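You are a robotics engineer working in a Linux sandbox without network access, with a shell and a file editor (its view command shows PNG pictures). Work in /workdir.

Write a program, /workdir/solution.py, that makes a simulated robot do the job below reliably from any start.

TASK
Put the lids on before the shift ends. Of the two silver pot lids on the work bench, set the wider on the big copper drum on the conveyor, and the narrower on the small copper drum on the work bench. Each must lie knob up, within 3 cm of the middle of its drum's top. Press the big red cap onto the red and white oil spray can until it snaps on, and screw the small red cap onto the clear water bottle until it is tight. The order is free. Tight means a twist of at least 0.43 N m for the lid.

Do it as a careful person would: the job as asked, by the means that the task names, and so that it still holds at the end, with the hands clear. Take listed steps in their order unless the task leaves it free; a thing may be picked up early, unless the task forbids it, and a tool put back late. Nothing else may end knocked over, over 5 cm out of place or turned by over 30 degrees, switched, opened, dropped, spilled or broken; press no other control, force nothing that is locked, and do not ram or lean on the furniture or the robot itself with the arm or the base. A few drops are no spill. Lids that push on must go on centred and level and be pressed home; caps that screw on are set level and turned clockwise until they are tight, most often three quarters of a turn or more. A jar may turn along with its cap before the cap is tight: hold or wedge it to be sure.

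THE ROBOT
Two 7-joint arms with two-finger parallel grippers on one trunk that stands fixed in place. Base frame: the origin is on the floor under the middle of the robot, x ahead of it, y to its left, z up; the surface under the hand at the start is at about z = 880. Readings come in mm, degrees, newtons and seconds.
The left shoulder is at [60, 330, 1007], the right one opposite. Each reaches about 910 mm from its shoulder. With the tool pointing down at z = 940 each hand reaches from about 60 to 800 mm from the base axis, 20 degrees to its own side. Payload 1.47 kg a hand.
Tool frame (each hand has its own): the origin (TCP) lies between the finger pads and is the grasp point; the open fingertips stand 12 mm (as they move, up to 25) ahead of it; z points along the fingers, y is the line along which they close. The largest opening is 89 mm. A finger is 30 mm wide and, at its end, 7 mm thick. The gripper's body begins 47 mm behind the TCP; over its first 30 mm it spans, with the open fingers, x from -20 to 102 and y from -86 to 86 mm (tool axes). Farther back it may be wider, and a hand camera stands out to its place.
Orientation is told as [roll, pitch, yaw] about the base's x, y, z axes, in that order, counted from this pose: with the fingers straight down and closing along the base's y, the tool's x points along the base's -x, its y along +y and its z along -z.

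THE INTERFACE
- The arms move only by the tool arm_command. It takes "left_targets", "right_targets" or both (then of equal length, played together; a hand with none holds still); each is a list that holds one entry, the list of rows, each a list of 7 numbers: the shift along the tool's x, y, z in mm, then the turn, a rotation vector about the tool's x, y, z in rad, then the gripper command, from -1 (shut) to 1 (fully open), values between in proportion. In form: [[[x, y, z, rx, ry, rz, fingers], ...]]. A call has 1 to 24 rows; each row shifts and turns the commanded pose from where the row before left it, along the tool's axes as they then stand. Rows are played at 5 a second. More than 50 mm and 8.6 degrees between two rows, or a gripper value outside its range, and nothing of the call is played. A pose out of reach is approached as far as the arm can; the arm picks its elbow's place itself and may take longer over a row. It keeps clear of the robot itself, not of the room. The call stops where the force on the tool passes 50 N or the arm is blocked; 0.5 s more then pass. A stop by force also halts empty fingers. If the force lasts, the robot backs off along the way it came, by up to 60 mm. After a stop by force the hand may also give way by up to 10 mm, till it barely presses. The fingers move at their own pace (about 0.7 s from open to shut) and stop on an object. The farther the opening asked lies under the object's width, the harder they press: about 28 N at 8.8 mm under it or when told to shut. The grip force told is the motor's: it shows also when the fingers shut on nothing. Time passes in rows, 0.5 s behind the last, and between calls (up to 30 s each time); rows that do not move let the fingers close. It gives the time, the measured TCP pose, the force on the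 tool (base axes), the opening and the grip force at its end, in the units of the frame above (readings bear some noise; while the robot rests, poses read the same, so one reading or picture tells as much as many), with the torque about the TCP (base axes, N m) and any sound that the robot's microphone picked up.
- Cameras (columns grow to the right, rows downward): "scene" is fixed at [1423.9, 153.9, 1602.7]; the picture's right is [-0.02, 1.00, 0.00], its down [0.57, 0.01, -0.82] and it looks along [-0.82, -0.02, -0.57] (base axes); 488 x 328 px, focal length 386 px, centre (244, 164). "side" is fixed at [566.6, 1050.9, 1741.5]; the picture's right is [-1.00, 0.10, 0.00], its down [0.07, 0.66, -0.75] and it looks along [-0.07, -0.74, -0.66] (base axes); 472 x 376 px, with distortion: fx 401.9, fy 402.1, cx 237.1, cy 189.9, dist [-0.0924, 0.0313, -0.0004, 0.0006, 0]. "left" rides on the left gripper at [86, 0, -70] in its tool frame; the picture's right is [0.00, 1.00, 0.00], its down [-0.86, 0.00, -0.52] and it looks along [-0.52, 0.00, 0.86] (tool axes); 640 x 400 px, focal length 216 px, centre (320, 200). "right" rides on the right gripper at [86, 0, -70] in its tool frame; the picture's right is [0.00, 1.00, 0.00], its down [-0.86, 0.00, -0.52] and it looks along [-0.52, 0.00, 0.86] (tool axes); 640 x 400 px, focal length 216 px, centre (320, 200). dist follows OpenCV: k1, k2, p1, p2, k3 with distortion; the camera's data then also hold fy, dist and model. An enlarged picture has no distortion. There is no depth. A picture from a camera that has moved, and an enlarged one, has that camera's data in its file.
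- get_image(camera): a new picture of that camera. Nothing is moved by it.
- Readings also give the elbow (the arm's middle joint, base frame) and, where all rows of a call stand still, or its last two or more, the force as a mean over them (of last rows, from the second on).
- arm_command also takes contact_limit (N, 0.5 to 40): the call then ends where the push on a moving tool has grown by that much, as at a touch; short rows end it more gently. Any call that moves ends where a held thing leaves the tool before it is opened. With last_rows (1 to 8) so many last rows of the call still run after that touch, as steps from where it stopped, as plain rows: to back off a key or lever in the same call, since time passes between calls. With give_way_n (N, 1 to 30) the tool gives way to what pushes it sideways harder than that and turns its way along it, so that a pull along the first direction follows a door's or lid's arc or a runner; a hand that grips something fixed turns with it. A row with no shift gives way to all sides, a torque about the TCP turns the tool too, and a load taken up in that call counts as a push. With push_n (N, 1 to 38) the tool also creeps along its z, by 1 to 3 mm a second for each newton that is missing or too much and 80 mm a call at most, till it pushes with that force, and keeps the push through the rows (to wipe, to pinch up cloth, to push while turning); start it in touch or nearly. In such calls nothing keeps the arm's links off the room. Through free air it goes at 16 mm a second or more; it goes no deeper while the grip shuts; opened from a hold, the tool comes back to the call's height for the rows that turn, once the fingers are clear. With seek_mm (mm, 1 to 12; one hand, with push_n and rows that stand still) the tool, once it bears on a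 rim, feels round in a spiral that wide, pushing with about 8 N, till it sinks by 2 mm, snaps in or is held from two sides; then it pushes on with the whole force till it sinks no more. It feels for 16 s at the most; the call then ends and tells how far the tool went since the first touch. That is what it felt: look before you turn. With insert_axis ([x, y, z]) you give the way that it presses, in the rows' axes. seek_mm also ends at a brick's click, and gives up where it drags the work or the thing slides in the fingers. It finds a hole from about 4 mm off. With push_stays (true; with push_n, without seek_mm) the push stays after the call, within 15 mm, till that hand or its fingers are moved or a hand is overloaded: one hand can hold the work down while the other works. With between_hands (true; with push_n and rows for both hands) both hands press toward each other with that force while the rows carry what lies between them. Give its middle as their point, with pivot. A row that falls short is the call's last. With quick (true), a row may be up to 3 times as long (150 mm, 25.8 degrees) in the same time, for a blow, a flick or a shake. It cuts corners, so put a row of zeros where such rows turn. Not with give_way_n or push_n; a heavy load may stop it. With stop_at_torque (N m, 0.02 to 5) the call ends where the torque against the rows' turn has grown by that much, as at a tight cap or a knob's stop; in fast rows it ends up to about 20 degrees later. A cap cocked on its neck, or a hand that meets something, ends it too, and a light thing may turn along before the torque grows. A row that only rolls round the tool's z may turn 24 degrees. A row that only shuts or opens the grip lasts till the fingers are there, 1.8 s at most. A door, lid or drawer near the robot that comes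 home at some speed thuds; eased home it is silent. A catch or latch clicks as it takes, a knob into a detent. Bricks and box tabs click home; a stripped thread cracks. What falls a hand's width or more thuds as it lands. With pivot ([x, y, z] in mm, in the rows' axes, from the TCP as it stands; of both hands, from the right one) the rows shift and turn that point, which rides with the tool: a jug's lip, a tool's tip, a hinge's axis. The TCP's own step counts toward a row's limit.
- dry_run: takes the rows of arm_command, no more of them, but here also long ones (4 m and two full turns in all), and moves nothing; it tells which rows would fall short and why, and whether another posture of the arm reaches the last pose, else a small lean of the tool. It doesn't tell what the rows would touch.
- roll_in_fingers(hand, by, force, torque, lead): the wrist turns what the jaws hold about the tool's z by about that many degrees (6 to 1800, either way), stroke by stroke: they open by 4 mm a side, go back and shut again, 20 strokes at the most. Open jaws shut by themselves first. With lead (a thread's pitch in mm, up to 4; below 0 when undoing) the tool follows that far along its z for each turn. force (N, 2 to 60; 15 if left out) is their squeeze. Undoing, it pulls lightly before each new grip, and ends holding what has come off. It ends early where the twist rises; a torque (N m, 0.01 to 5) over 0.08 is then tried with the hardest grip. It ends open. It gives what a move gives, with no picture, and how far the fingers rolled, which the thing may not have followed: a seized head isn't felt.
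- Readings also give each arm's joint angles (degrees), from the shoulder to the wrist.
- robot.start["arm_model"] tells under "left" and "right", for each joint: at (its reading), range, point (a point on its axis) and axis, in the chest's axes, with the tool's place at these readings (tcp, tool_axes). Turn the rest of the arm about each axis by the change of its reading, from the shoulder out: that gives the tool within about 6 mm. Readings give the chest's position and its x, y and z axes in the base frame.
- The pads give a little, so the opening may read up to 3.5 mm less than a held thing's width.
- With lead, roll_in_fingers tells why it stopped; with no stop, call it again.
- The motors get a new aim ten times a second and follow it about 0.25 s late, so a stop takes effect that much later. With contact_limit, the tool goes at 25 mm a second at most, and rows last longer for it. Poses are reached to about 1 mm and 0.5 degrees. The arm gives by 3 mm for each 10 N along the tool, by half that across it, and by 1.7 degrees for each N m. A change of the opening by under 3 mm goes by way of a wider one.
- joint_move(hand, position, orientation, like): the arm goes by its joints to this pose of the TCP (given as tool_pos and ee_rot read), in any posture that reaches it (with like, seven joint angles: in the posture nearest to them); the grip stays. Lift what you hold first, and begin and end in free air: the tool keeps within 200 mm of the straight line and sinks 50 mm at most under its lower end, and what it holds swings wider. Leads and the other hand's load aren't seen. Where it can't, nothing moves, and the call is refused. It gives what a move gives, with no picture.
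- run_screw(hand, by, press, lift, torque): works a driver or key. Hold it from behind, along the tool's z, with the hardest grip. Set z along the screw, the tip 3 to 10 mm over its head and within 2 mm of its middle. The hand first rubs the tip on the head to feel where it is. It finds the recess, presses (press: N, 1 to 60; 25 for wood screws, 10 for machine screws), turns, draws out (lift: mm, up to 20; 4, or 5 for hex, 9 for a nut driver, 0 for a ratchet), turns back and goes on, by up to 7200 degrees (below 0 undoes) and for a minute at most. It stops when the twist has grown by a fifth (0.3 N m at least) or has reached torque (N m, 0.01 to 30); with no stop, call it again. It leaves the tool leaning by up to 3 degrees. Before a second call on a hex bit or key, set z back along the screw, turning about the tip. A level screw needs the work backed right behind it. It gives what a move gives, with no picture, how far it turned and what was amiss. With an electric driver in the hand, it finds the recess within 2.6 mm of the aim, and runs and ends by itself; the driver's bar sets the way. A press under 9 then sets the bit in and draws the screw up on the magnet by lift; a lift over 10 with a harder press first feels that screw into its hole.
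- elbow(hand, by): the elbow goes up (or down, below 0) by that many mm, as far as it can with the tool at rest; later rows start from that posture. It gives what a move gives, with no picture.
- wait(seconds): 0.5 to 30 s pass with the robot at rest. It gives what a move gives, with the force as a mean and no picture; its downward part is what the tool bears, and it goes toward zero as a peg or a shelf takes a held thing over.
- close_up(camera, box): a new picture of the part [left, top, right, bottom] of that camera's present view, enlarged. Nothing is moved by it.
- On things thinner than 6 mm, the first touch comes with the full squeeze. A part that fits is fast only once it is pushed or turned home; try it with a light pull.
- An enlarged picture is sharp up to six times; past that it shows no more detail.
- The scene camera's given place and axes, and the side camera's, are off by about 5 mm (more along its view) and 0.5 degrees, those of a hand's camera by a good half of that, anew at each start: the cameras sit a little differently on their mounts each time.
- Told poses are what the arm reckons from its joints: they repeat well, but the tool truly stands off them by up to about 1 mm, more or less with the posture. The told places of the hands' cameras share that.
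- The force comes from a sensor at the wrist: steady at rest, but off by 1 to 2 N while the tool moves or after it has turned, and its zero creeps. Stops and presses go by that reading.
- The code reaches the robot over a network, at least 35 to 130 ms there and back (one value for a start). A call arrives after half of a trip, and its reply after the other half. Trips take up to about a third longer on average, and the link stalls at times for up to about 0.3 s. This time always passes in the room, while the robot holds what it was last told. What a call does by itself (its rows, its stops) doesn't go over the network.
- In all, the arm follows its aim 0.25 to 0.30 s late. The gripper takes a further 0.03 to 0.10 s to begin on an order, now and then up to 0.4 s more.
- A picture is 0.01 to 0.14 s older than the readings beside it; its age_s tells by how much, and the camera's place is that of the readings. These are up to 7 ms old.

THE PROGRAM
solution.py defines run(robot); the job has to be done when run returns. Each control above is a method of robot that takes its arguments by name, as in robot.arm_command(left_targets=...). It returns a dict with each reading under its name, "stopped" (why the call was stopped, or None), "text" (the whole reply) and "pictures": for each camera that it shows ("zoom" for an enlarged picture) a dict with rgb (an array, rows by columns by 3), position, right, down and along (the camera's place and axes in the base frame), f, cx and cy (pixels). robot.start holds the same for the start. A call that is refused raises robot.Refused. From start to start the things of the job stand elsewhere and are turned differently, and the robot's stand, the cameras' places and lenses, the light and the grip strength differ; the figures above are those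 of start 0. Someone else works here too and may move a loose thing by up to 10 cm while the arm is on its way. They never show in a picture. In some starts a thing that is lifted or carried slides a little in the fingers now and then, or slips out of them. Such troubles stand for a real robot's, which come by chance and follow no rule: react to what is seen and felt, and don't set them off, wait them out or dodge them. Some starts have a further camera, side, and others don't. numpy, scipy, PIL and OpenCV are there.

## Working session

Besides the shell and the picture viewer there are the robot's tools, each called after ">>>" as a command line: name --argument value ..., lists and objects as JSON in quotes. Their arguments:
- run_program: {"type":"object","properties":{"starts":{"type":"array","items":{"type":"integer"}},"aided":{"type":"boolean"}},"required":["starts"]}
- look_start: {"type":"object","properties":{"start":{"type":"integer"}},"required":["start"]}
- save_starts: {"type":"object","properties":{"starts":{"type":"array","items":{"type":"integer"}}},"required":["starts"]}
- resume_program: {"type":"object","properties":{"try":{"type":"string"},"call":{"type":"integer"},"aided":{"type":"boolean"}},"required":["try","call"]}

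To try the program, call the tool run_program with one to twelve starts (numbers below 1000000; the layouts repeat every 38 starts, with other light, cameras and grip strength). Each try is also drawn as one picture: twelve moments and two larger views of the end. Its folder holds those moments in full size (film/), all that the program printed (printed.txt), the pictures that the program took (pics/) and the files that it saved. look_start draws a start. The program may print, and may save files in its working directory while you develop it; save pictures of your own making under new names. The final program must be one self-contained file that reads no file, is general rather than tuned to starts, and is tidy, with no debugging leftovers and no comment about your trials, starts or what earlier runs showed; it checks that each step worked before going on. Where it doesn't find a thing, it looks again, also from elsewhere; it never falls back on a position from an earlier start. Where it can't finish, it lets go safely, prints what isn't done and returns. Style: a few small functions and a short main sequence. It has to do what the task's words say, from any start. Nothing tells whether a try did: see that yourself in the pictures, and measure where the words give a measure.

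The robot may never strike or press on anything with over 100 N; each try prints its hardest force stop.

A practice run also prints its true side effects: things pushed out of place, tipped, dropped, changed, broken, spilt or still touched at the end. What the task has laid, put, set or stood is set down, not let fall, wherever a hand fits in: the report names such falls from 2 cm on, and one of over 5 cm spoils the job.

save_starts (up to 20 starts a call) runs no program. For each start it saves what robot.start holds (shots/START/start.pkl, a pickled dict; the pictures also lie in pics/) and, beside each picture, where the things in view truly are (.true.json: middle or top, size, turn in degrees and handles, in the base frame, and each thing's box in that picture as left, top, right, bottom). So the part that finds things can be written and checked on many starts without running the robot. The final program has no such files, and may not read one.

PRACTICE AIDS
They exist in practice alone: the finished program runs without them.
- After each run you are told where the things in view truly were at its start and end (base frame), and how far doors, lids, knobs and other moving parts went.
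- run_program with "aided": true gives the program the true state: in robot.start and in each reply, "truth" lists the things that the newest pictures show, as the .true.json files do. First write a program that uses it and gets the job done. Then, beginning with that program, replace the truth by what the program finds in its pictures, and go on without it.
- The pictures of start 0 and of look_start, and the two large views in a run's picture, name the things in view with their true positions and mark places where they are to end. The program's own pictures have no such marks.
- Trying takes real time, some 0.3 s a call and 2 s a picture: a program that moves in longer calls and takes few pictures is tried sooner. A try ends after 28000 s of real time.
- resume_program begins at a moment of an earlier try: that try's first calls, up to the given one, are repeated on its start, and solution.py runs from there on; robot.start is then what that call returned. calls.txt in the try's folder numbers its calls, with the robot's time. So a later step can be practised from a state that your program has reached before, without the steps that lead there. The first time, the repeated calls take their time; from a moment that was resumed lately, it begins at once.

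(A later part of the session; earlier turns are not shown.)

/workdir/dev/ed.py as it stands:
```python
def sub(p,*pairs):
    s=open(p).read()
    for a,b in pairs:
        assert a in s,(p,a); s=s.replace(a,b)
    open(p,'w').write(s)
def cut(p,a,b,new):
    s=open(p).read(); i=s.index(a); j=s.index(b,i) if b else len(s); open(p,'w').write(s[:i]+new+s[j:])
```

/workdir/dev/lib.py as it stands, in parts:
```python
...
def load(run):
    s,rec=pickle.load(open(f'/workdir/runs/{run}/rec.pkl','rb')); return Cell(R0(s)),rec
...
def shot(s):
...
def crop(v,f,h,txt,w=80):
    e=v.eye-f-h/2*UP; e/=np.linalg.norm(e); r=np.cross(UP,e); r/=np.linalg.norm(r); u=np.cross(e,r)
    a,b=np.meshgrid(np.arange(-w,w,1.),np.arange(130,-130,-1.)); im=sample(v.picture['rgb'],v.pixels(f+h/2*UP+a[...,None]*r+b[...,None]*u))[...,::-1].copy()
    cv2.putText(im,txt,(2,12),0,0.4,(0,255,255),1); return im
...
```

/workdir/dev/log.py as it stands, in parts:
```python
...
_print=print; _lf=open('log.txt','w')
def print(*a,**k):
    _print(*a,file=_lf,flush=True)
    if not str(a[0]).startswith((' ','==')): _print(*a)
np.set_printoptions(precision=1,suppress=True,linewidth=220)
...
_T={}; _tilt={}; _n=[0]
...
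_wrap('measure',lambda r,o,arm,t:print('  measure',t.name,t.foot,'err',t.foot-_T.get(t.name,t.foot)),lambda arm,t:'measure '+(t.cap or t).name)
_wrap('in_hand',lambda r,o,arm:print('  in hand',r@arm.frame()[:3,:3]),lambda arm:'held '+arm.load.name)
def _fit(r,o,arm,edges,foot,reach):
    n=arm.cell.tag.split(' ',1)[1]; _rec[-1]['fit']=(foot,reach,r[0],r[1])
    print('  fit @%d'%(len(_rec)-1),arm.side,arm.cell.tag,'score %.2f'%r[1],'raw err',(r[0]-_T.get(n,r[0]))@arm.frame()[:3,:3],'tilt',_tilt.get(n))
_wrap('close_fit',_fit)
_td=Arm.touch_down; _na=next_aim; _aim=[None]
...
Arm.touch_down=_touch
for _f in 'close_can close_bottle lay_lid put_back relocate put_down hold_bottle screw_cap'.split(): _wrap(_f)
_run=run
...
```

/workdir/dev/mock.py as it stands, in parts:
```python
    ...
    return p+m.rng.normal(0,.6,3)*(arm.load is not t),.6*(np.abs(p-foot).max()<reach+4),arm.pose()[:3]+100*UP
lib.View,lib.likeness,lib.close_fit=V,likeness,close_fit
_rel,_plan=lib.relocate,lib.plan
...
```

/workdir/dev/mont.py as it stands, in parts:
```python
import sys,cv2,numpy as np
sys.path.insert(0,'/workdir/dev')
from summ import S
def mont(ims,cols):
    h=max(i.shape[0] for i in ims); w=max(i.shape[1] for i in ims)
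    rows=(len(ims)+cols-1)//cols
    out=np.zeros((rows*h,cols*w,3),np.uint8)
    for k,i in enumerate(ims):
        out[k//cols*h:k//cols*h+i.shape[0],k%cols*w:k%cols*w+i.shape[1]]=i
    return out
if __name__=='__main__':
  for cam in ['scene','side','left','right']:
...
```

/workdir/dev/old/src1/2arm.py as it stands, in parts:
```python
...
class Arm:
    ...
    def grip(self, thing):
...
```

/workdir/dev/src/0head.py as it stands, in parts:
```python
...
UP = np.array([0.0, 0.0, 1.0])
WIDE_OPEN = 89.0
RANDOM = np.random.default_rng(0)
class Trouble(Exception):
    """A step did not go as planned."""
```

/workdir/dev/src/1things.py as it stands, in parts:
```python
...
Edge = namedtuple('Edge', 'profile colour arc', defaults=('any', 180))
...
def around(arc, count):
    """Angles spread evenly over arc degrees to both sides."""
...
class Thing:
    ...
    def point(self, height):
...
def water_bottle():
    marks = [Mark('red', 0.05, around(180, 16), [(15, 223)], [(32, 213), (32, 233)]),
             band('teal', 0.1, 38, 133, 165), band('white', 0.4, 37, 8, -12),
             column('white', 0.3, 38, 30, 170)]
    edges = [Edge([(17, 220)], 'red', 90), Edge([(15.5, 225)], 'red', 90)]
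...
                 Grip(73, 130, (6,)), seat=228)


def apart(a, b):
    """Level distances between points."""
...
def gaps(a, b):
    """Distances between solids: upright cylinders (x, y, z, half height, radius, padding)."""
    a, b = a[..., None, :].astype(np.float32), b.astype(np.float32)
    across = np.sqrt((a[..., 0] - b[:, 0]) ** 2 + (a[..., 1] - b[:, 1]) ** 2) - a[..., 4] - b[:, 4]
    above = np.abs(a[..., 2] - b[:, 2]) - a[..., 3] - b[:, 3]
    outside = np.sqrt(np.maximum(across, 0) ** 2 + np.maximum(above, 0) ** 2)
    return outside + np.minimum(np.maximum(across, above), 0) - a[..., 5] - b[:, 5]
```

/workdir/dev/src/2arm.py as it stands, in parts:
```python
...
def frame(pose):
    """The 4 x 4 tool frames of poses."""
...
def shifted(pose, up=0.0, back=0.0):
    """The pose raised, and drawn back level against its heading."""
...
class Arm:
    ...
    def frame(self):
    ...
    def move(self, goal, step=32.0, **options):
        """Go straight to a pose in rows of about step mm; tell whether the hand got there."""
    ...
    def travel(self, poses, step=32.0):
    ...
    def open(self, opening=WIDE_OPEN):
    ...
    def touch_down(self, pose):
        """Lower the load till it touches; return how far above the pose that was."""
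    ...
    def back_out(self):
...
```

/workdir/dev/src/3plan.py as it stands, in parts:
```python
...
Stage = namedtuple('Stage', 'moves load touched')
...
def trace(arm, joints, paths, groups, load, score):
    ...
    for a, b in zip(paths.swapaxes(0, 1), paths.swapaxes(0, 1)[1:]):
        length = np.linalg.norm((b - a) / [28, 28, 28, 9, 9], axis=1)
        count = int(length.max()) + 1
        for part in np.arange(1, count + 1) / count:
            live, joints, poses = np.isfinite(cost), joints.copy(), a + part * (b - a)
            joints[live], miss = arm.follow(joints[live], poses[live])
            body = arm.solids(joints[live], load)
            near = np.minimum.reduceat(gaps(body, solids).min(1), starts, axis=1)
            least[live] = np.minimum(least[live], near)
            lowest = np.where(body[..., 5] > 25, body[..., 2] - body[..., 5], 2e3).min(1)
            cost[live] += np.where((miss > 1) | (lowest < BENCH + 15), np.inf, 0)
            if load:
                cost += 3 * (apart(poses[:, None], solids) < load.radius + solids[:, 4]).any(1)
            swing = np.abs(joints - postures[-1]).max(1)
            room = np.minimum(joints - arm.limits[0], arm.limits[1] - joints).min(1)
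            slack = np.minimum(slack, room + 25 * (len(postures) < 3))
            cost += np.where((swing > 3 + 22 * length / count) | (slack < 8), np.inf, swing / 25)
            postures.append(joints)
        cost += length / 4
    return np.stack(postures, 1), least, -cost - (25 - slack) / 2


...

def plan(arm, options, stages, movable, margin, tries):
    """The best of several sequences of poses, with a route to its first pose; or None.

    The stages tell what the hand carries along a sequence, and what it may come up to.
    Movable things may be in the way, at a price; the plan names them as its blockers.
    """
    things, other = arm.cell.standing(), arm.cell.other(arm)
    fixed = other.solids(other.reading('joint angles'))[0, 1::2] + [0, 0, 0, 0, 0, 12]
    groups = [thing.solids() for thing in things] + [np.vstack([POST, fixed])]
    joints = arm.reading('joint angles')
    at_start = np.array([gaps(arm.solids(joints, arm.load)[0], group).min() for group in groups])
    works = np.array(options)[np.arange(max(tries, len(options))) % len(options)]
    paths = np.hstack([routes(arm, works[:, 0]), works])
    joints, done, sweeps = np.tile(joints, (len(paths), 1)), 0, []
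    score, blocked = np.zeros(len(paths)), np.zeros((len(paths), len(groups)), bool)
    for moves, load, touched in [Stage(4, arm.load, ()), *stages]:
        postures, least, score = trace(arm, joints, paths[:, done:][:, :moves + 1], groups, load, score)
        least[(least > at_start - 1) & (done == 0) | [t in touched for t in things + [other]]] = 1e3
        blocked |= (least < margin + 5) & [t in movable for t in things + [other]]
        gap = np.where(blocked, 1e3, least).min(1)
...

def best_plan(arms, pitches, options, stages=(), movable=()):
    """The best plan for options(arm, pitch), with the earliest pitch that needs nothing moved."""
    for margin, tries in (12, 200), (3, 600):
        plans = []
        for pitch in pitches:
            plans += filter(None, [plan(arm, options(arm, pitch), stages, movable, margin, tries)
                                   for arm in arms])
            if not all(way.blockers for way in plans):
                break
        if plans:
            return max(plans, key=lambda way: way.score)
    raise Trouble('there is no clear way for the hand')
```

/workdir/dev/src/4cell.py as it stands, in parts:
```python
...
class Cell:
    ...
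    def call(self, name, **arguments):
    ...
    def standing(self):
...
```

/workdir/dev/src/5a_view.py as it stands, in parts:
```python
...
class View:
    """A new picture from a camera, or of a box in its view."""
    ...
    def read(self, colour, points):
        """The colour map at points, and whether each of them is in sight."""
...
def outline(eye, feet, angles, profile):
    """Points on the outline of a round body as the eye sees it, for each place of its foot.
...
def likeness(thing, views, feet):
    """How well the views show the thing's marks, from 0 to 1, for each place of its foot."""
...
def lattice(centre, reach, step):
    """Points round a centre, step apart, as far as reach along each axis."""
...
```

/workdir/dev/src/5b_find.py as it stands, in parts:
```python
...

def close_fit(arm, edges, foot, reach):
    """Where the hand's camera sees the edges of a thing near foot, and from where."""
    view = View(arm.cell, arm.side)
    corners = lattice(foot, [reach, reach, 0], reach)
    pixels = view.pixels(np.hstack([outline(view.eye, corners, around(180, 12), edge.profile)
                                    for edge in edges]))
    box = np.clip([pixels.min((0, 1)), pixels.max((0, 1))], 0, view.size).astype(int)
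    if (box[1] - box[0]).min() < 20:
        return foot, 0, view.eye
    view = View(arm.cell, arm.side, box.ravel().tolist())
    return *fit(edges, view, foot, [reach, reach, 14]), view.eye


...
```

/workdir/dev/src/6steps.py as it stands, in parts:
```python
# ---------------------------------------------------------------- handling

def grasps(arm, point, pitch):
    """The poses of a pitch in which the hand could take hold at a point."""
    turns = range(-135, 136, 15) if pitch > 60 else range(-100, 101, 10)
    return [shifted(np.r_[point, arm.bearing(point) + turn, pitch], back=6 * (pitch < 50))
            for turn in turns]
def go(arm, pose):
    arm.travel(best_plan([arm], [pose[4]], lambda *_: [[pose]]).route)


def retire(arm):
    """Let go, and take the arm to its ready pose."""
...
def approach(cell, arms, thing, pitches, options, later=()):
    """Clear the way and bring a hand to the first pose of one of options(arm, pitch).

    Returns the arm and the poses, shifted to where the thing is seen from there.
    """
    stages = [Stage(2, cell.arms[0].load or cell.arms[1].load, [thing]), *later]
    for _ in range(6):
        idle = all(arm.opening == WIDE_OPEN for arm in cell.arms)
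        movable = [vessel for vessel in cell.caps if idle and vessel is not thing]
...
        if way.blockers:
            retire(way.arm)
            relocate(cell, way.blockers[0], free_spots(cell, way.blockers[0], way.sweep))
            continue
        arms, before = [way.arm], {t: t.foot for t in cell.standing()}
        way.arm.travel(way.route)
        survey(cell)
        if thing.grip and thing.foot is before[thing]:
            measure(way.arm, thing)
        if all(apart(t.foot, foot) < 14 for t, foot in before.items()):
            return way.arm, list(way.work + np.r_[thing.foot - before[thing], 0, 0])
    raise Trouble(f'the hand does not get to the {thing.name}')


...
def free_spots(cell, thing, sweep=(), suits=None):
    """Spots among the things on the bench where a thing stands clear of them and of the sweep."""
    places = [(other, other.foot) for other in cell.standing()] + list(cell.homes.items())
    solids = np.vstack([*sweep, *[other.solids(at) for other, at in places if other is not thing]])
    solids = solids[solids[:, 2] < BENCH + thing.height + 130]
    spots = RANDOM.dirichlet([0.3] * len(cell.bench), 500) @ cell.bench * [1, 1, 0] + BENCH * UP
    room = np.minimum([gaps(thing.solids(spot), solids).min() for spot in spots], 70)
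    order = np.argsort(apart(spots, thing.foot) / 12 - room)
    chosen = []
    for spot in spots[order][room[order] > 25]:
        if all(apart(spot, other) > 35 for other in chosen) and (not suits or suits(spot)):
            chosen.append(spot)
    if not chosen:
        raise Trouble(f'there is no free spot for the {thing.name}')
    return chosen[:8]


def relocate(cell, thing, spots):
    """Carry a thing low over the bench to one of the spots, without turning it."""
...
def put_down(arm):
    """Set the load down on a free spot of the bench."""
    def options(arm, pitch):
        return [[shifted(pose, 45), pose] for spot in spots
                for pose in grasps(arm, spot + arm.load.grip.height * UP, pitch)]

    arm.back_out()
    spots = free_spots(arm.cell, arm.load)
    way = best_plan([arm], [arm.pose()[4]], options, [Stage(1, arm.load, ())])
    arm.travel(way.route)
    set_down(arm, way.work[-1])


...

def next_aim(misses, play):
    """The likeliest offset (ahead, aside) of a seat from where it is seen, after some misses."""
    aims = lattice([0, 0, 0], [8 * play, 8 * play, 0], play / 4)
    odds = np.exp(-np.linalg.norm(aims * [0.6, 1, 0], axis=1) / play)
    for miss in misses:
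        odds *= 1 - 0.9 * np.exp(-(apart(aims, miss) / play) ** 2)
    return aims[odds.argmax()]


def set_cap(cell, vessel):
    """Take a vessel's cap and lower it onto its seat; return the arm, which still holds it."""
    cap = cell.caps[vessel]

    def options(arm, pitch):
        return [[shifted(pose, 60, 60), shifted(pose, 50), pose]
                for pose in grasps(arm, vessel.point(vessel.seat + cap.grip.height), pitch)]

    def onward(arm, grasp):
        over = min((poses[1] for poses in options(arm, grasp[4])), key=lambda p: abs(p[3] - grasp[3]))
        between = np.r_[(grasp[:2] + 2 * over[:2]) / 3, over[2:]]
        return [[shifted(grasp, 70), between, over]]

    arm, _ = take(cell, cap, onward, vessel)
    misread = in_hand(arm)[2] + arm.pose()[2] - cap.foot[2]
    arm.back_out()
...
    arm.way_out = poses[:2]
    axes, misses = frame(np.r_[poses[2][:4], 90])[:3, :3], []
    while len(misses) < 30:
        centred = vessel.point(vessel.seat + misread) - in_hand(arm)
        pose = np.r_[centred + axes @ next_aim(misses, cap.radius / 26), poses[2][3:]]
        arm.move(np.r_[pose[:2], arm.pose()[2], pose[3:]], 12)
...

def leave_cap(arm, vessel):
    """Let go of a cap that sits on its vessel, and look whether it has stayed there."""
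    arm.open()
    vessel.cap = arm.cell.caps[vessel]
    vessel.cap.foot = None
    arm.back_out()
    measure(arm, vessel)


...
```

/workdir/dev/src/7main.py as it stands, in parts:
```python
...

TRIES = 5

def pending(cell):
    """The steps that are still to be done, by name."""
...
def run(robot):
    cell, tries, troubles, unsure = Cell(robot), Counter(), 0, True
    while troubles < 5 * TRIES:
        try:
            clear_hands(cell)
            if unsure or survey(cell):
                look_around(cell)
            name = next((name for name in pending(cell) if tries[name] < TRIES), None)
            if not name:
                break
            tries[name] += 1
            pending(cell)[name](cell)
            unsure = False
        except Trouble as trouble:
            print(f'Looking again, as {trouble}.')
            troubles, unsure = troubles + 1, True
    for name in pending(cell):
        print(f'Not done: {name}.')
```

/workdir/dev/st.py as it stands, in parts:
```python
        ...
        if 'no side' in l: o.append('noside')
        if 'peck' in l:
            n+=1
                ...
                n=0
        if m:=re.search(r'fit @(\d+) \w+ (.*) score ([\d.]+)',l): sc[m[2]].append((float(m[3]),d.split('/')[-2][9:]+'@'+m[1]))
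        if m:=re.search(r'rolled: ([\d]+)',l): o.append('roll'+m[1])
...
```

```bash
cd /workdir/dev && python3 - <<'E'
from ed import *
sub('src/1things.py',("[Edge([(17, 220)], 'red', 90), Edge([(15.5, 225)], 'red', 90)]","[Edge([(17.4, 219.5)], 'red', 90), Edge([(15.9, 224.5)], 'red', 90)]"))
cut('src/1things.py',"    a, b = a[..., None, :]",None,'''    a = np.moveaxis(np.float32(a), -1, 0)[..., :, None]
    b = np.moveaxis(np.float32(b), -1, 0)[..., None, :]
    across = np.sqrt((a[0] - b[0]) ** 2 + (a[1] - b[1]) ** 2) - a[4] - b[4]
    above = np.abs(a[2] - b[2]) - a[3] - b[3]
    outside = np.sqrt(np.maximum(across, 0) ** 2 + np.maximum(above, 0) ** 2)
    return outside + np.minimum(np.maximum(across, above), 0) - a[5] - b[5]


''')
cut('src/5b_find.py',"def close_fit",None,'''def close_fit(arm, thing, foot, reach, rise=14):
    """Where near foot the hand's camera sees a thing stand, and where that camera is."""
    view, score = View(arm.cell, arm.side), 0
    corners = lattice(foot, [reach, reach, 0], reach)
    pixels = view.pixels(np.hstack([outline(view.eye, corners, around(180, 12), edge.profile)
                                    for edge in thing.edges]))
    box = np.clip([pixels.min((0, 1)), pixels.max((0, 1))], 0, view.size).astype(int)
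    if (box[1] - box[0]).min() > 20:
        view = View(arm.cell, arm.side, box.ravel().tolist())
        foot, score = fit(thing.edges, view, foot, [reach, reach, rise])
    if score < (0.3 if arm.load else 0.35):
        raise Trouble(f'the {thing.name} is not where it should be')
    return foot, view.eye


def measure(arm, thing):
    """Take the place of a standing thing from a close look at it."""
    top, rise = (thing.cap, thing.seat - 1) if thing.cap else (thing, 0)
    foot, eye = close_fit(arm, top, thing.point(rise), 26)
    sight = foot + top.edges[0].profile[-1][1] * UP - eye
    thing.foot = foot - rise * UP + sight * (thing.foot[2] + rise - foot[2]) / sight[2]


def in_hand(arm):
    """Where the foot of the held cap is seen, and the slope of the line of sight to its rim."""
    arm.cell.call('wait', seconds=0.5)
    cap = arm.load
    foot, eye = close_fit(arm, cap, arm.pose()[:3] - cap.grip.height * UP, 18)
    sight = outline(eye, foot[None], [0], cap.edges[0].profile)[0, 0] - eye
    return foot, sight / sight[2]


''')
cut('src/6steps.py',"def next_aim","def set_cap","")
cut('src/6steps.py',"    misread = in_hand","def leave_cap",'''    misread = in_hand(arm)[0][2] - cap.foot[2]
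    arm.back_out()
    _, poses = approach(cell, [arm], vessel, [round(arm.pose()[4])], options)
    arm.way_out = poses[:2]
    feel_for_seat(arm, vessel, vessel.point(vessel.seat + misread), poses[2][3:])
    return arm


def feel_for_seat(arm, vessel, seat, angles):
    """Lower a cap toward its seat, and correct the aim after each touch until it slips on."""
    threaded = vessel is arm.cell.bottle
    shift, lift = seat - in_hand(arm)[0], 0
    for attempt in range(15):
        pose, hover = np.r_[arm.pose()[:3] + shift, angles], shifted(arm.pose(), lift)
        arm.travel([hover])
        arm.move(np.r_[pose[:2], hover[2], angles], 12)
        arm.touch_down(pose)
        seen, slope = in_hand(arm)
        shift, lift = seat - seen, 5
        if shift[2] > 7:
            break
        if shift[2] > -7 and (threaded or apart(seat, seen) < 3):
            return
        if threaded:
            on_mouth = seen + slope * (vessel.point(vessel.height) - seen)[2]
            neck, _ = close_fit(arm, vessel, vessel.foot, 12, rise=0)
            shift[:2] = RANDOM.normal(neck - on_mouth, attempt / 14)[:2]
    raise Trouble(f'the {arm.load.name} does not slip onto the {vessel.name}')


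''')
sub('src/3plan.py',("""            least[live] = np""","""            if load:
                own = gaps(body[:, -len(load.body):], body[:, :UPPER_ARM]).min((1, 2))
                near[:, -1] = np.minimum(near[:, -1], own)
            least[live] = np"""),
("def best_plan(arms, pitches, options, stages=(), movable=()):","def best_plan(arms, pitches, options, stages=(), movable=(), margins=(12, 3)):"),
("for margin, tries in (12, 200), (3, 600):","for margin in margins:"),("movable, margin, tries)\n","movable, margin)\n"),("movable, margin, tries):","movable, margin):"),
("max(tries, len(options))","max(400, len(options))"))
sub('src/2arm.py',("POST =","UPPER_ARM = 10  # so many of an arm's solids enclose its shoulder and upper arm\nPOST ="))
sub('src/6steps.py',("lambda *_: [[pose]]).route","lambda *_: [[pose]], margins=ANY_WAY).route"),("[Stage(1, arm.load, ())])","[Stage(1, arm.load, ())], margins=ANY_WAY)"),
("handling\n\n","handling\n\nANY_WAY = 12, 3, -10, -40  # margins for moves that must be made, if need be close by things\n\n\n"))
cut('log.py',"_td=Arm","for _f in","")
sub('log.py',("print('  in hand',r@arm.frame()[:3,:3])","print('  in hand',(r[0]-arm.pose()[:3])@arm.frame()[:3,:3])"),
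("def _fit(r,o,arm,edges,foot,reach):\n    n=arm.cell.tag.split(' ',1)[1]; _rec[-1]['fit']=(foot,reach,r[0],r[1])\n    print('  fit @%d'%(len(_rec)-1),arm.side,arm.cell.tag,'score %.2f'%r[1],'raw err',(r[0]-_T.get(n,r[0]))@arm.frame()[:3,:3],'tilt',_tilt.get(n))\n_wrap('close_fit',_fit)",
"""_cf,_ft,_who=close_fit,fit,[0,0]
def close_fit(arm,thing,*a,**k): _who[:]=arm,thing.name; arm.cell.tag='neck bottle' if k else arm.cell.tag; return _cf(arm,thing,*a,**k)
def fit(edges,view,foot,reach):
    r=_ft(edges,view,foot,reach); arm,n=_who; _rec[-1]['fit']=(foot,reach[0],r[0],r[1])
    print('  fit @%d'%(len(_rec)-1),arm.side,arm.cell.tag,'score %.2f'%r[1],'raw err',(r[0]-_T.get(n,r[0]))@arm.frame()[:3,:3],'tilt',_tilt.get(n)); return r"""),
("    if not str(a[0]).startswith((' ','==')): _print(*a)","    if str(a[0]).startswith('Not'): _print(*a)"))
cut('mock.py',"def close_fit","lib.View,",'''def close_fit(arm,t,foot,reach,rise=14):
    m=arm.cell.robot; m.pics+=2; v={'big cap':'spray can','small cap':'bottle'}.get(t.name)
    p=m.T[v]+(m.by[v].seat-1)*UP if t.name in m.on else m.T[t.name]
    if np.abs(p-foot).max()>reach+4: raise Trouble('not where '+t.name)
    return p+m.rng.normal(0,.6,3)*(arm.load is not t),arm.pose()[:3]+100*UP
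''')
cut('st.py',"        if 'peck' in l","        if m:=re.search(r'fit @","""        if 'neck bottle' in l and 'fit' in l: n+=1
        if 'hold_bottle' in l: o.append(f'miss{n}')
""")
E
python3 -c "
from lib import *
c,T=shot(0); print([len(b) for b in c.arms[0].balls])"; timeout 570 python3 mock.py 0,15,22,13 - 0 && ./build.sh dev; OMP_NUM_THREADS=1 python3 - <<'E'
from lib import *
c,rec=load('018_start84'); ims=[]
for r in rec[:7]:
    v=view(c,r); ims.append(cv2.resize(crop(v,np.array([176,-343,880.]),243,r['cam'],130),None,fx=1.2,fy=1.2))
ims.append(cv2.resize(crop(View(shot(8)[0],'side'),np.array([176,-343,880.]),243,'side',130),None,fx=1.2,fy=1.2))
cv2.imwrite('v.jpg',mont(ims,4)); print([t for t in rec[0]['truth']+rec[4]['truth'] if 'rinse' in t['name']][:1])
E
./lg.sh 018_start84 'around' | head -2; grep -B4 -m1 Looking ../runs/018_start84/log.txt | cut -c1-150
```

```text
[2, 8, 3, 10, 5, 7]
22/0 BAD 336s cpu63 p128 [417, 5, 0, 0]   {'there is no free spot for the bottle.': 5, 'Not done: lay the wide lid on the big drum.': 1}
1101 ../solution.py
[{'name': 'rinse water bottle', 'centre': [176.0, -343.0, 1003.0], 'size': [76.0, 76.0, 243.0], 'yaw': -77.0, 'tilt': 22, 'foot_top_z': [873.0, 1132.0]}]
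 around @7 big drum:10 small drum:4 wide lid:4 narrow lid:2 bottle:9 TILT22 spray can:7 big cap:3 small cap:5
  fit @37 left measure bottle score 0.57 raw err [33.5 16.2 10.1] tilt 22
  measure bottle [ 141.2 -358.6  880. ] err [-34.8 -15.6   7. ]
  plan left ['bottle'] pitch 55.0 margin 12 None
  plan left ['bottle'] pitch 55.0 margin 3 None
Looking again, as there is no clear way for the hand.
```

View /workdir/dev/v.jpg

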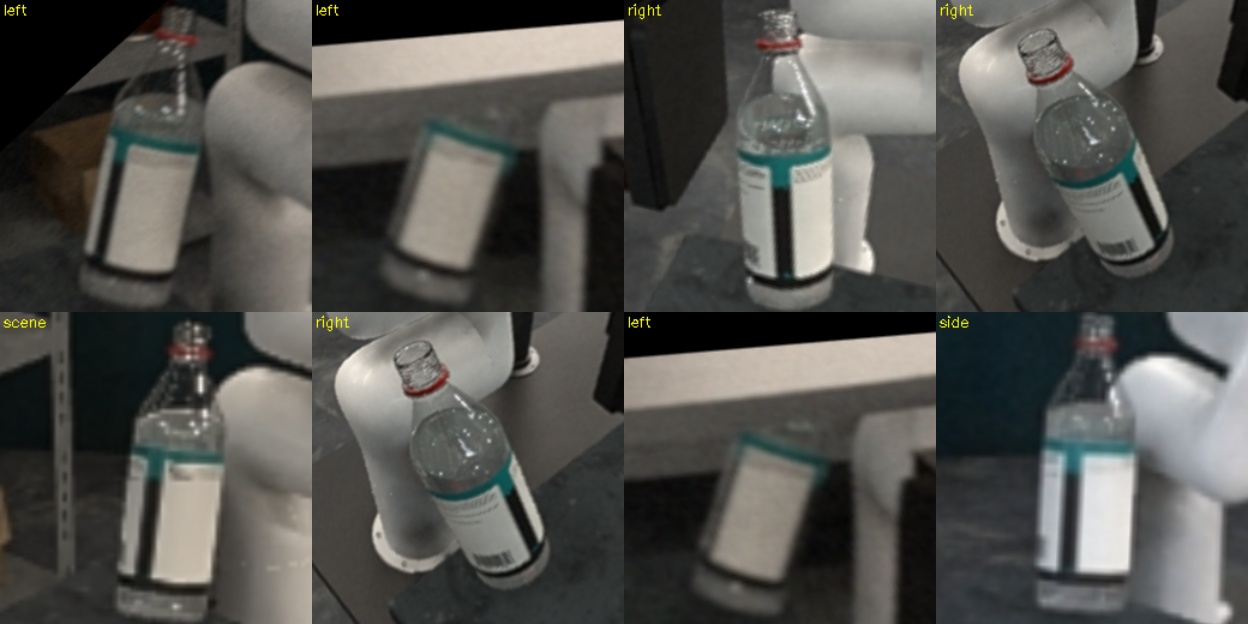

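```bash
cd /workdir/dev && python3 - <<'E'
from ed import *
cut('src/6steps.py',"    for _ in range(6):\n        idle","        arms, before",'''    idle = all(arm.opening == WIDE_OPEN for arm in cell.arms)
    movable = [vessel for vessel in cell.caps if idle and vessel is not thing]
    for _ in range(7):
        way = best_plan(arms, pitches, options, stages, movable)
        if way.blockers:
            spots = free_spots(cell, way.blockers[0], way.sweep)
            movable.remove(way.blockers[0])
            if spots:
                retire(way.arm)
                relocate(cell, way.blockers[0], spots)
            continue
''')
sub('src/6steps.py',("""    if not chosen:
        raise Trouble(f'there is no free spot for the {thing.name}')
""",""))
sub('src/3plan.py',("""    things, other = arm.cell.standing()""","""    if not options:
        return None
    things, other = arm.cell.standing()"""))
sub('src/7main.py',("name = next((name for name in pending(cell) if tries[name] < TRIES), None)\n            if not name:","name = min(pending(cell), key=lambda name: tries[name] // 2, default=None)\n            if not name or tries[name] == TRIES:"),("TRIES = 5","TRIES = 6"))
E
timeout 570 python3 mock.py 22,18,6 - 0,1,2
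```

```text
22/1 ok  318s cpu37 p126 [7, 6, 0, 1]  >can >can 
22/2 ok  322s cpu38 p126 [9, 6, 0, 0]  >can >can 
18/0 ok  335s cpu37 p142 [10, 8, 0, 1]  >can >can >can 
18/1 ok  344s cpu37 p134 [10, 6, 0, 2]  >can >can >can 
18/2 ok  339s cpu39 p134 [2, 1, 0, 1]  >can >can >can 
```

```bash
cd /workdir/dev && cat > t27.py <<'E'
from lib import *
import copy
o=[]
for run in sorted(r for r in os.listdir('/workdir/runs') if r[:3] in sys.argv[1].split(',')):
    c,rec=load(run); n=5 if run<'017' else 7+('no side' not in open(f'/workdir/runs/{run}/log.txt').read(20))
    V=[view(c,r) for r in rec[:n] if r['cam'] in('left','right')][:4]; f=rec[n]['feet']['bottle']; feet=lattice(f,[60,60,0],5); P=[]; S=[]
    for m in c.bottle.marks[:3]:
        u=copy.copy(c.bottle); u.marks=[m]; s=likeness(u,V,feet); P.append(np.average(feet,0,np.maximum(s-.8*s.max(),1e-9))); S.append(s.max())
    o.append(f"{run[9:]}:{apart(P[0],P[2]):.0f}/{apart(P[0],f):.0f}({S[0]:.1f})")
    if '84' in run: print(P,f)
print(' '.join(o))
E
OMP_NUM_THREADS=1 python3 t27.py 016,017,018
```

```text
[array([ 163.98, -354.6 ,  880.  ]), array([ 163.28, -362.44,  880.  ]), array([ 196.94, -343.57,  880.  ])] [ 169.73 -342.76  880.  ]
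76:3/2(0.8) 77:3/3(0.4) 78:4/1(0.5) 79:3/4(0.7) 80:1/4(0.5) 82:6/5(0.7) 83:12/9(0.4) 85:3/2(0.6) 86:2/2(0.7) 87:8/6(0.5) 88:4/4(0.4) 89:12/4(0.6) 100:3/4(0.7) 84:35/13(0.4) 90:4/5(0.8) 91:5/3(0.5) 92:6/4(0.7) 93:8/5(0.5) 94:5/6(0.6) 95:3/1(0.7) 96:3/3(0.5) 97:3/3(0.6) 98:4/5(0.6) 99:9/8(0.5)
```

```bash
cd /workdir/dev && cat build.sh && wc -l src/* && cat src/0head.py src/1things.py src/2arm.py
```

```text
#!/bin/bash
# build.sh aided|dev|final
cd /workdir/dev
case $1 in
 aided) cat src/[0-4]*.py stub.py src/[6-9]*.py log.py > ../solution.py;;
 dev) cat src/*.py log.py > ../solution.py;;
 final) cat src/*.py > ../solution.py;;
esac
python3 -m py_compile ../solution.py && wc -l ../solution.py
   23 src/0head.py
  107 src/1things.py
  201 src/2arm.py
  108 src/3plan.py
   40 src/4cell.py
  123 src/5a_view.py
   97 src/5b_find.py
  296 src/6steps.py
   46 src/7main.py
 1041 total
"""Put the pot lids on the copper drums and the red caps on the spray can and the bottle.

Lengths are in mm, angles in degrees.  A pose of a hand is (x, y, z, heading, pitch): the
fingers point toward the heading, pitch degrees below level, and close along a level line.
"""
from collections import Counter, namedtuple
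from functools import partial
from itertools import cycle, islice

import cv2
import numpy as np
from scipy.spatial.transform import Rotation

BENCH = 880.0
UP = np.array([0.0, 0.0, 1.0])
WIDE_OPEN = 89.0
RANDOM = np.random.default_rng(0)


class Trouble(Exception):
    """A step did not go as planned."""


# ---------------------------------------------------------------- the things of the job

Mark = namedtuple('Mark', 'colour contrast angles inner outer')
Edge = namedtuple('Edge', 'profile colour arc', defaults=('any', 180))
Grip = namedtuple('Grip', 'width height pitches')


def around(arc, count):
    """Angles spread evenly over arc degrees to both sides."""
    return np.linspace(-arc, arc, 2 * count + 1)[1::2]


def patch(colour, contrast, radius, bottom, top):
    """The mark of a squat cylinder that has more of a colour than what is behind it."""
    inset = min(5, (top - bottom) / 2)
    return Mark(colour, contrast, around(180, 16),
                [(radius - 7, bottom + inset), (radius - 7, top - inset)],
                [(radius + 7, bottom - inset), (radius + 7, top + inset)])


def column(colour, contrast, radius, bottom, top):
    """The mark of a tall cylinder that has more of a colour than what is beside it."""
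    heights = np.linspace(bottom, top, 16)
    return Mark(colour, contrast, [-85, 85] * 8,
                [[(radius - 8, h)] for h in heights], [[(radius + 8, h)] for h in heights])


def band(colour, contrast, radius, height, beside):
    """The mark of a band that has more of a colour than the height beside it."""
    return Mark(colour, contrast, around(80, 16), [(radius, height)], [(radius, beside)])


class Thing:
    """A round thing that stands upright; heights count from its foot.

    body:  its bulk, as cylinders (radius, top)
    marks: what it is recognised by from afar
    edges: the outlines by which it is measured from close by
    grip:  how it is taken
    seat:  the height at which a cap comes to rest on it
    """

    def __init__(self, name, body, marks, edges, grip=None, seat=None):
        self.name, self.body, self.marks, self.edges = name, body, marks, edges
        self.grip, self.seat = grip, seat
        self.radius, self.height = np.max(body, axis=0)
        self.foot, self.cap, self.closed = None, None, False

    def point(self, height):
        if self.foot is None:
            raise Trouble(f'the {self.name} is nowhere to be seen')
        return self.foot + height * UP

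    def solids(self, foot=None):
        x, y, z = self.foot if foot is None else foot
        body = self.body + ([(self.cap.radius, self.seat + self.cap.height)] if self.cap else [])
        return np.array([[x, y, z + top / 2, top / 2, radius, 0] for radius, top in body])


def copper_drum(name, radius, height):
    return Thing(name, [(1.08 * radius, height)], [patch('copper', 0.15, radius, 10, height - 6)],
                 [Edge([(0.91 * radius, height)])])


def pot_lid(name, radius, pitches):
    return Thing(name, [(radius, 12), (0.8 * radius, 28), (20, 62)],
                 [patch('white', 0.5, radius, 3, 3)],
                 [Edge([(radius, 2)]), Edge([(19, 57)])], Grip(38, 55, pitches))


def red_cap(name, profile, grip_height):
    radius, height = np.max(profile, axis=0)
    return Thing(name, [(radius, height)], [patch('red', 0.4, radius, 0, height)],
                 [Edge(profile)], Grip(2 * radius, grip_height, (90, 72, 55)))


def spray_can():
    marks = [column('white', 0.5, 33, 30, 125),
             band('red', 0.2, 32, 12, -12), band('red', 0.2, 32, 12, 50)]
    edges = [Edge([(33, 0), (32.3, 130)]), Edge([(16.8, 146)]), Edge([(7.8, 160)])]
    return Thing('spray can', [(33, 138), (18, 162)], marks, edges, Grip(66, 133, (90, 60, 10)), seat=131)


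def water_bottle():
    marks = [Mark('red', 0.05, around(180, 16), [(15, 223)], [(32, 213), (32, 233)]),
             band('teal', 0.1, 38, 133, 165), band('white', 0.4, 37, 8, -12),
             column('white', 0.3, 38, 30, 170)]
    edges = [Edge([(17.4, 219.5)], 'red', 90), Edge([(15.9, 224.5)], 'red', 90)]
    return Thing('bottle', [(38, 175), (28, 205), (17, 243)], marks, edges,
                 Grip(73, 130, (6,)), seat=228)


def apart(a, b):
    """Level distances between points."""
    return np.linalg.norm(a[..., :2] - b[..., :2], axis=-1)


def gaps(a, b):
    """Distances between solids: upright cylinders (x, y, z, half height, radius, padding)."""
    a = np.moveaxis(np.float32(a), -1, 0)[..., :, None]
    b = np.moveaxis(np.float32(b), -1, 0)[..., None, :]
    across = np.sqrt((a[0] - b[0]) ** 2 + (a[1] - b[1]) ** 2) - a[4] - b[4]
    above = np.abs(a[2] - b[2]) - a[3] - b[3]
    outside = np.sqrt(np.maximum(across, 0) ** 2 + np.maximum(above, 0) ** 2)
    return outside + np.minimum(np.maximum(across, above), 0) - a[5] - b[5]


# ---------------------------------------------------------------- the arms

# Chains of balls (x, y, z, radius) that enclose links 1 to 6 of the right arm, measured from
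# its shoulder with all joints at zero.  The left arm is its mirror image.
LINKS = [
    [(0, 0, -45, 54), (0, -8, 0, 56)],
    [(0, 75, 0, 54), (0, 75, 115, 52), (0, 0, 120, 50), (0, 0, 190, 48)],
    [(22, 18, 245, 44), (52, 25, 293, 50)],
    [(52, -20, 293, 48), (52, -68, 293, 50), (-25, -68, 380, 50), (-25, 0, 390, 47),
     (-25, 0, 480, 46)],
    [(-25, -20, 510, 42), (-25, -55, 570, 40), (-25, -58, 635, 44)],
    [(-25, -20, 635, 44), (-25, 22, 635, 45), (-101, 0, 630, 47), (-101, 0, 740, 42)],
]
UPPER_ARM = 10  # so many of an arm's solids enclose its shoulder and upper arm
POST = np.array([[-95, 0, 1300, 600, 70, 0]])


def frame(pose):
    """The 4 x 4 tool frames of poses."""
    pose = np.asarray(pose, float)
    h, p = np.radians(pose[..., 3]), np.radians(pose[..., 4])
    out = np.zeros(pose.shape[:-1] + (4, 4))
    out[..., :3, 0] = np.stack([np.cos(h) * np.sin(p), np.sin(h) * np.sin(p), np.cos(p)], -1)
    out[..., :2, 1] = np.stack([np.sin(h), -np.cos(h)], -1)
    out[..., :3, 2] = np.stack([np.cos(h) * np.cos(p), np.sin(h) * np.cos(p), -np.sin(p)], -1)
    out[..., :3, 3], out[..., 3, 3] = pose[..., :3], 1
    return out


def shifted(pose, up=0.0, back=0.0):
    """The pose raised, and drawn back level against its heading."""
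    h = np.radians(pose[3])
    return pose + np.array([-back * np.cos(h), -back * np.sin(h), up, 0, 0])


def way_in(pose):
    """The poses in which the hand looks at a thing, lines up with it and takes it."""
    if pose[4] < 15:
        return [shifted(pose, 130, 85), shifted(pose, 0, 85), pose]
    if pose[4] < 50:
        return [shifted(pose, 110, 60), shifted(pose, 45, 12), pose]
    return [shifted(pose, 75), shifted(pose, 50), pose]


def beads(chain):
    """A chain of balls filled in so that they overlap."""
    chain = np.array(chain, float)
    return np.vstack([np.linspace(a, b, int(np.linalg.norm(b - a) / 48) + 1, endpoint=False)
                      for a, b in zip(chain, chain[1:])] + [chain[-1]])


def hand_balls(opening):
    """Balls that enclose the camera, the gripper's body and the fingers, in tool axes."""
    half = np.vstack([beads([(0, 24, -110, 34), (0, 28, -72, 26)]),
                      beads([(0, 40 + 0.3 * opening, -58, 21), (0, opening / 2, 4, 17)])])
    return np.vstack([half, half * [1, -1, 1, 1], [(60, 0, -105, 18), (92, 0, -80, 26)]])


class Arm:
    """One arm: a model of its links, and the moves that it makes."""

    def __init__(self, cell, side):
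        self.cell, self.side = cell, side
        self.sign = 1 if side == 'left' else -1
        self.ready = np.array([380, 430 * self.sign, 1280, 95 * self.sign, 90.0])
        self.opening = WIDE_OPEN
        self.load = None
        model, chest = cell.now['arm_model'][side], np.array(cell.now['chest position'])
        self.at, self.limits = np.array(model['at']), np.array(model['range']).T
        self.points, self.axes = np.array(model['point']) + chest, np.array(model['axis'])
        self.shoulder = self.points[0]
        self.tool = np.eye(4)
        self.tool[:3] = np.column_stack([*model['tool_axes'], model['tcp'] + chest])
        self.balls = [beads(chain) for chain in LINKS]
        for balls, link in zip(self.balls, self.links(np.zeros((1, 7)))[0]):
            upright = balls[:, :3] * [1, -self.sign, 1] + self.shoulder
            balls[:, :3] = (upright - link[:3, 3]) @ link[:3, :3]
        self.way_out = [shifted(self.pose(), max(BENCH + 340 - self.pose()[2], 0))]

    def reading(self, name):
        return np.array(self.cell.now[f'{self.side}_{name}'])

    def frame(self):
        out = np.eye(4)
        out[:3, :3] = Rotation.from_euler('xyz', self.reading('ee_rot'), degrees=True).as_matrix()
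        out[:3, 3] = self.reading('tool_pos')
        return out * [-1, 1, -1, 1]

    def bearing(self, point):
        return np.degrees(np.arctan2(point[1] - self.shoulder[1], point[0] - self.shoulder[0]))

    def distance(self, point):
        return np.linalg.norm(point[..., :2] - self.shoulder[:2], axis=-1)

    def pose(self):
        """The measured pose, its heading counted the way that the last joint is wound."""
        tool = self.frame()
        wound = self.bearing(tool[:3, 3]) + self.sign * self.reading('joint angles')[6]
        heading = (np.degrees(np.arctan2(tool[0, 1], -tool[1, 1])) - wound + 180) % 360 - 180
        return np.r_[tool[:3, 3], wound + heading, np.degrees(np.arctan2(-tool[2, 2], tool[2, 0]))]

    def links(self, joints):
        """For each row of joint angles, how each link has moved from the model's posture."""
        angle = np.radians(joints - self.at)[..., None, None]
        cross = np.cross(np.eye(3), self.axes[:, None])
        out = np.tile(np.eye(4), (len(joints), 7, 1, 1))
        out[..., :3, :3] += np.sin(angle) * cross + (1 - np.cos(angle)) * (cross @ cross)
        out[..., :3, 3] = self.points - (out[..., :3, :3] @ self.points[..., None])[..., 0]
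        for j in range(1, 7):
            out[:, j] = out[:, j - 1] @ out[:, j]
        return out

    def follow(self, joints, poses):
        """Where the least joint motion toward nearby poses leads, and by how much it misses."""
        goal = frame(poses)
        for _ in range(3):
            links = self.links(joints)
            tool = links[:, 6] @ self.tool
            axes = (links[..., :3, :3] @ self.axes[..., None])[..., 0]
            points = (links[..., :3, :3] @ self.points[..., None])[..., 0] + links[..., :3, 3]
            rates = np.concatenate([np.cross(axes, tool[:, None, :3, 3] - points), 300 * axes], 2)
            turn = np.cross(tool[:, :3, :3], goal[:, :3, :3], axis=1).sum(2) / 2
            error = np.concatenate([(goal - tool)[:, :3, 3], 300 * turn], 1)[..., None]
            step = rates @ np.linalg.solve(rates.transpose(0, 2, 1) @ rates + 20 * np.eye(6), error)
            joints = joints + np.degrees(step[..., 0])
        return joints, np.linalg.norm(error, axis=(1, 2))

    def solids(self, joints, load=None, opening=WIDE_OPEN):
        """For each row of joint angles, solids that enclose the arm, the hand and its load."""
        links = self.links(np.atleast_2d(joints))
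        links[:, 6] = links[:, 6] @ self.tool
        parts = []
        for link, balls in zip(links.swapaxes(0, 1), self.balls + [hand_balls(opening)]):
            part = np.zeros((len(link), len(balls), 6))
            part[..., :3] = balls[:, :3] @ link[:, :3, :3].swapaxes(1, 2) + link[:, None, :3, 3]
            part[..., 5] = balls[:, 3]
            parts.append(part)
        if load:
            parts.append(np.tile(load.solids(-load.grip.height * UP), (len(links), 1, 1)))
            parts[-1][..., :3] += links[:, 6, None, :3, 3]
        return np.concatenate(parts, 1)

    def play(self, rows, **options):
        """Play rows; tell whether they ran to their end."""
        fingers = -1.0 if self.load else 2 * self.opening / WIDE_OPEN - 1
        rows = [[*map(float, row), fingers] for row in rows]
        reply = self.cell.call('arm_command', **{f'{self.side}_targets': [rows]}, **options)
        if self.load and self.reading('finger_gap') < 6:
            lost, self.load, self.way_out = self.load, None, way_in(self.pose())[:2]
            lost.foot = np.r_[self.pose()[:2], BENCH]
            raise Trouble(f'the {lost.name} is not in the fingers')
        if reply['stopped'] and not options:
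            raise Trouble(reply['stopped'])
        return not reply['stopped']

    def move(self, goal, step=32.0, **options):
        """Go straight to a pose in rows of about step mm; tell whether the hand got there."""
        start = self.pose()
        count = int(max(np.linalg.norm((goal - start)[:3]) / step,
                        np.linalg.norm((goal - start)[3:]) / 7)) + 1
        frames = frame(np.linspace(start, goal, count + 1))
        frames[0] = self.frame()
        steps = np.linalg.inv(frames[:-1]) @ frames[1:]
        rows = np.c_[steps[:, :3, 3], Rotation.from_matrix(steps[:, :3, :3]).as_rotvec()]
        return all(self.play(part, **options) for part in np.array_split(rows, (count + 23) // 24))

    def travel(self, poses, step=32.0):
        for pose in poses:
            if np.abs(pose - self.pose()).max() > 3:
                self.move(pose, step)

    def open(self, opening=WIDE_OPEN):
        self.load, self.opening = None, opening
        self.play(np.zeros((1, 6)))

    def squeeze(self, thing):
        """Shut the fingers on a thing."""
        self.opening = 0
        self.play(np.zeros((2, 6)))
        if abs(self.reading('finger_gap') + 1 - thing.grip.width) > 6:
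            raise Trouble(f'the fingers have no proper hold on the {thing.name}')

    def reach_in(self, poses):
        """Go through the poses, feeling the way to the last one, and remember the way out."""
        for pose in poses[:-1]:
            self.travel([pose])
            self.way_out.append(pose)
        if not any(self.move(poses[-1], step, contact_limit=4) for step in (5, 2)):
            raise Trouble('the hand touched something on its way in')

    def touch_down(self, pose):
        """Lower the load till it touches; return how far above the pose that was."""
        if self.pose()[2] < pose[2] + 25 or self.move(shifted(pose, 20), 5, contact_limit=4):
            self.move(shifted(pose, -25), 2, contact_limit=3)
        return self.pose()[2] - pose[2]

    def back_out(self):
        while self.way_out:
            self.travel([self.way_out.pop()], 20)
```

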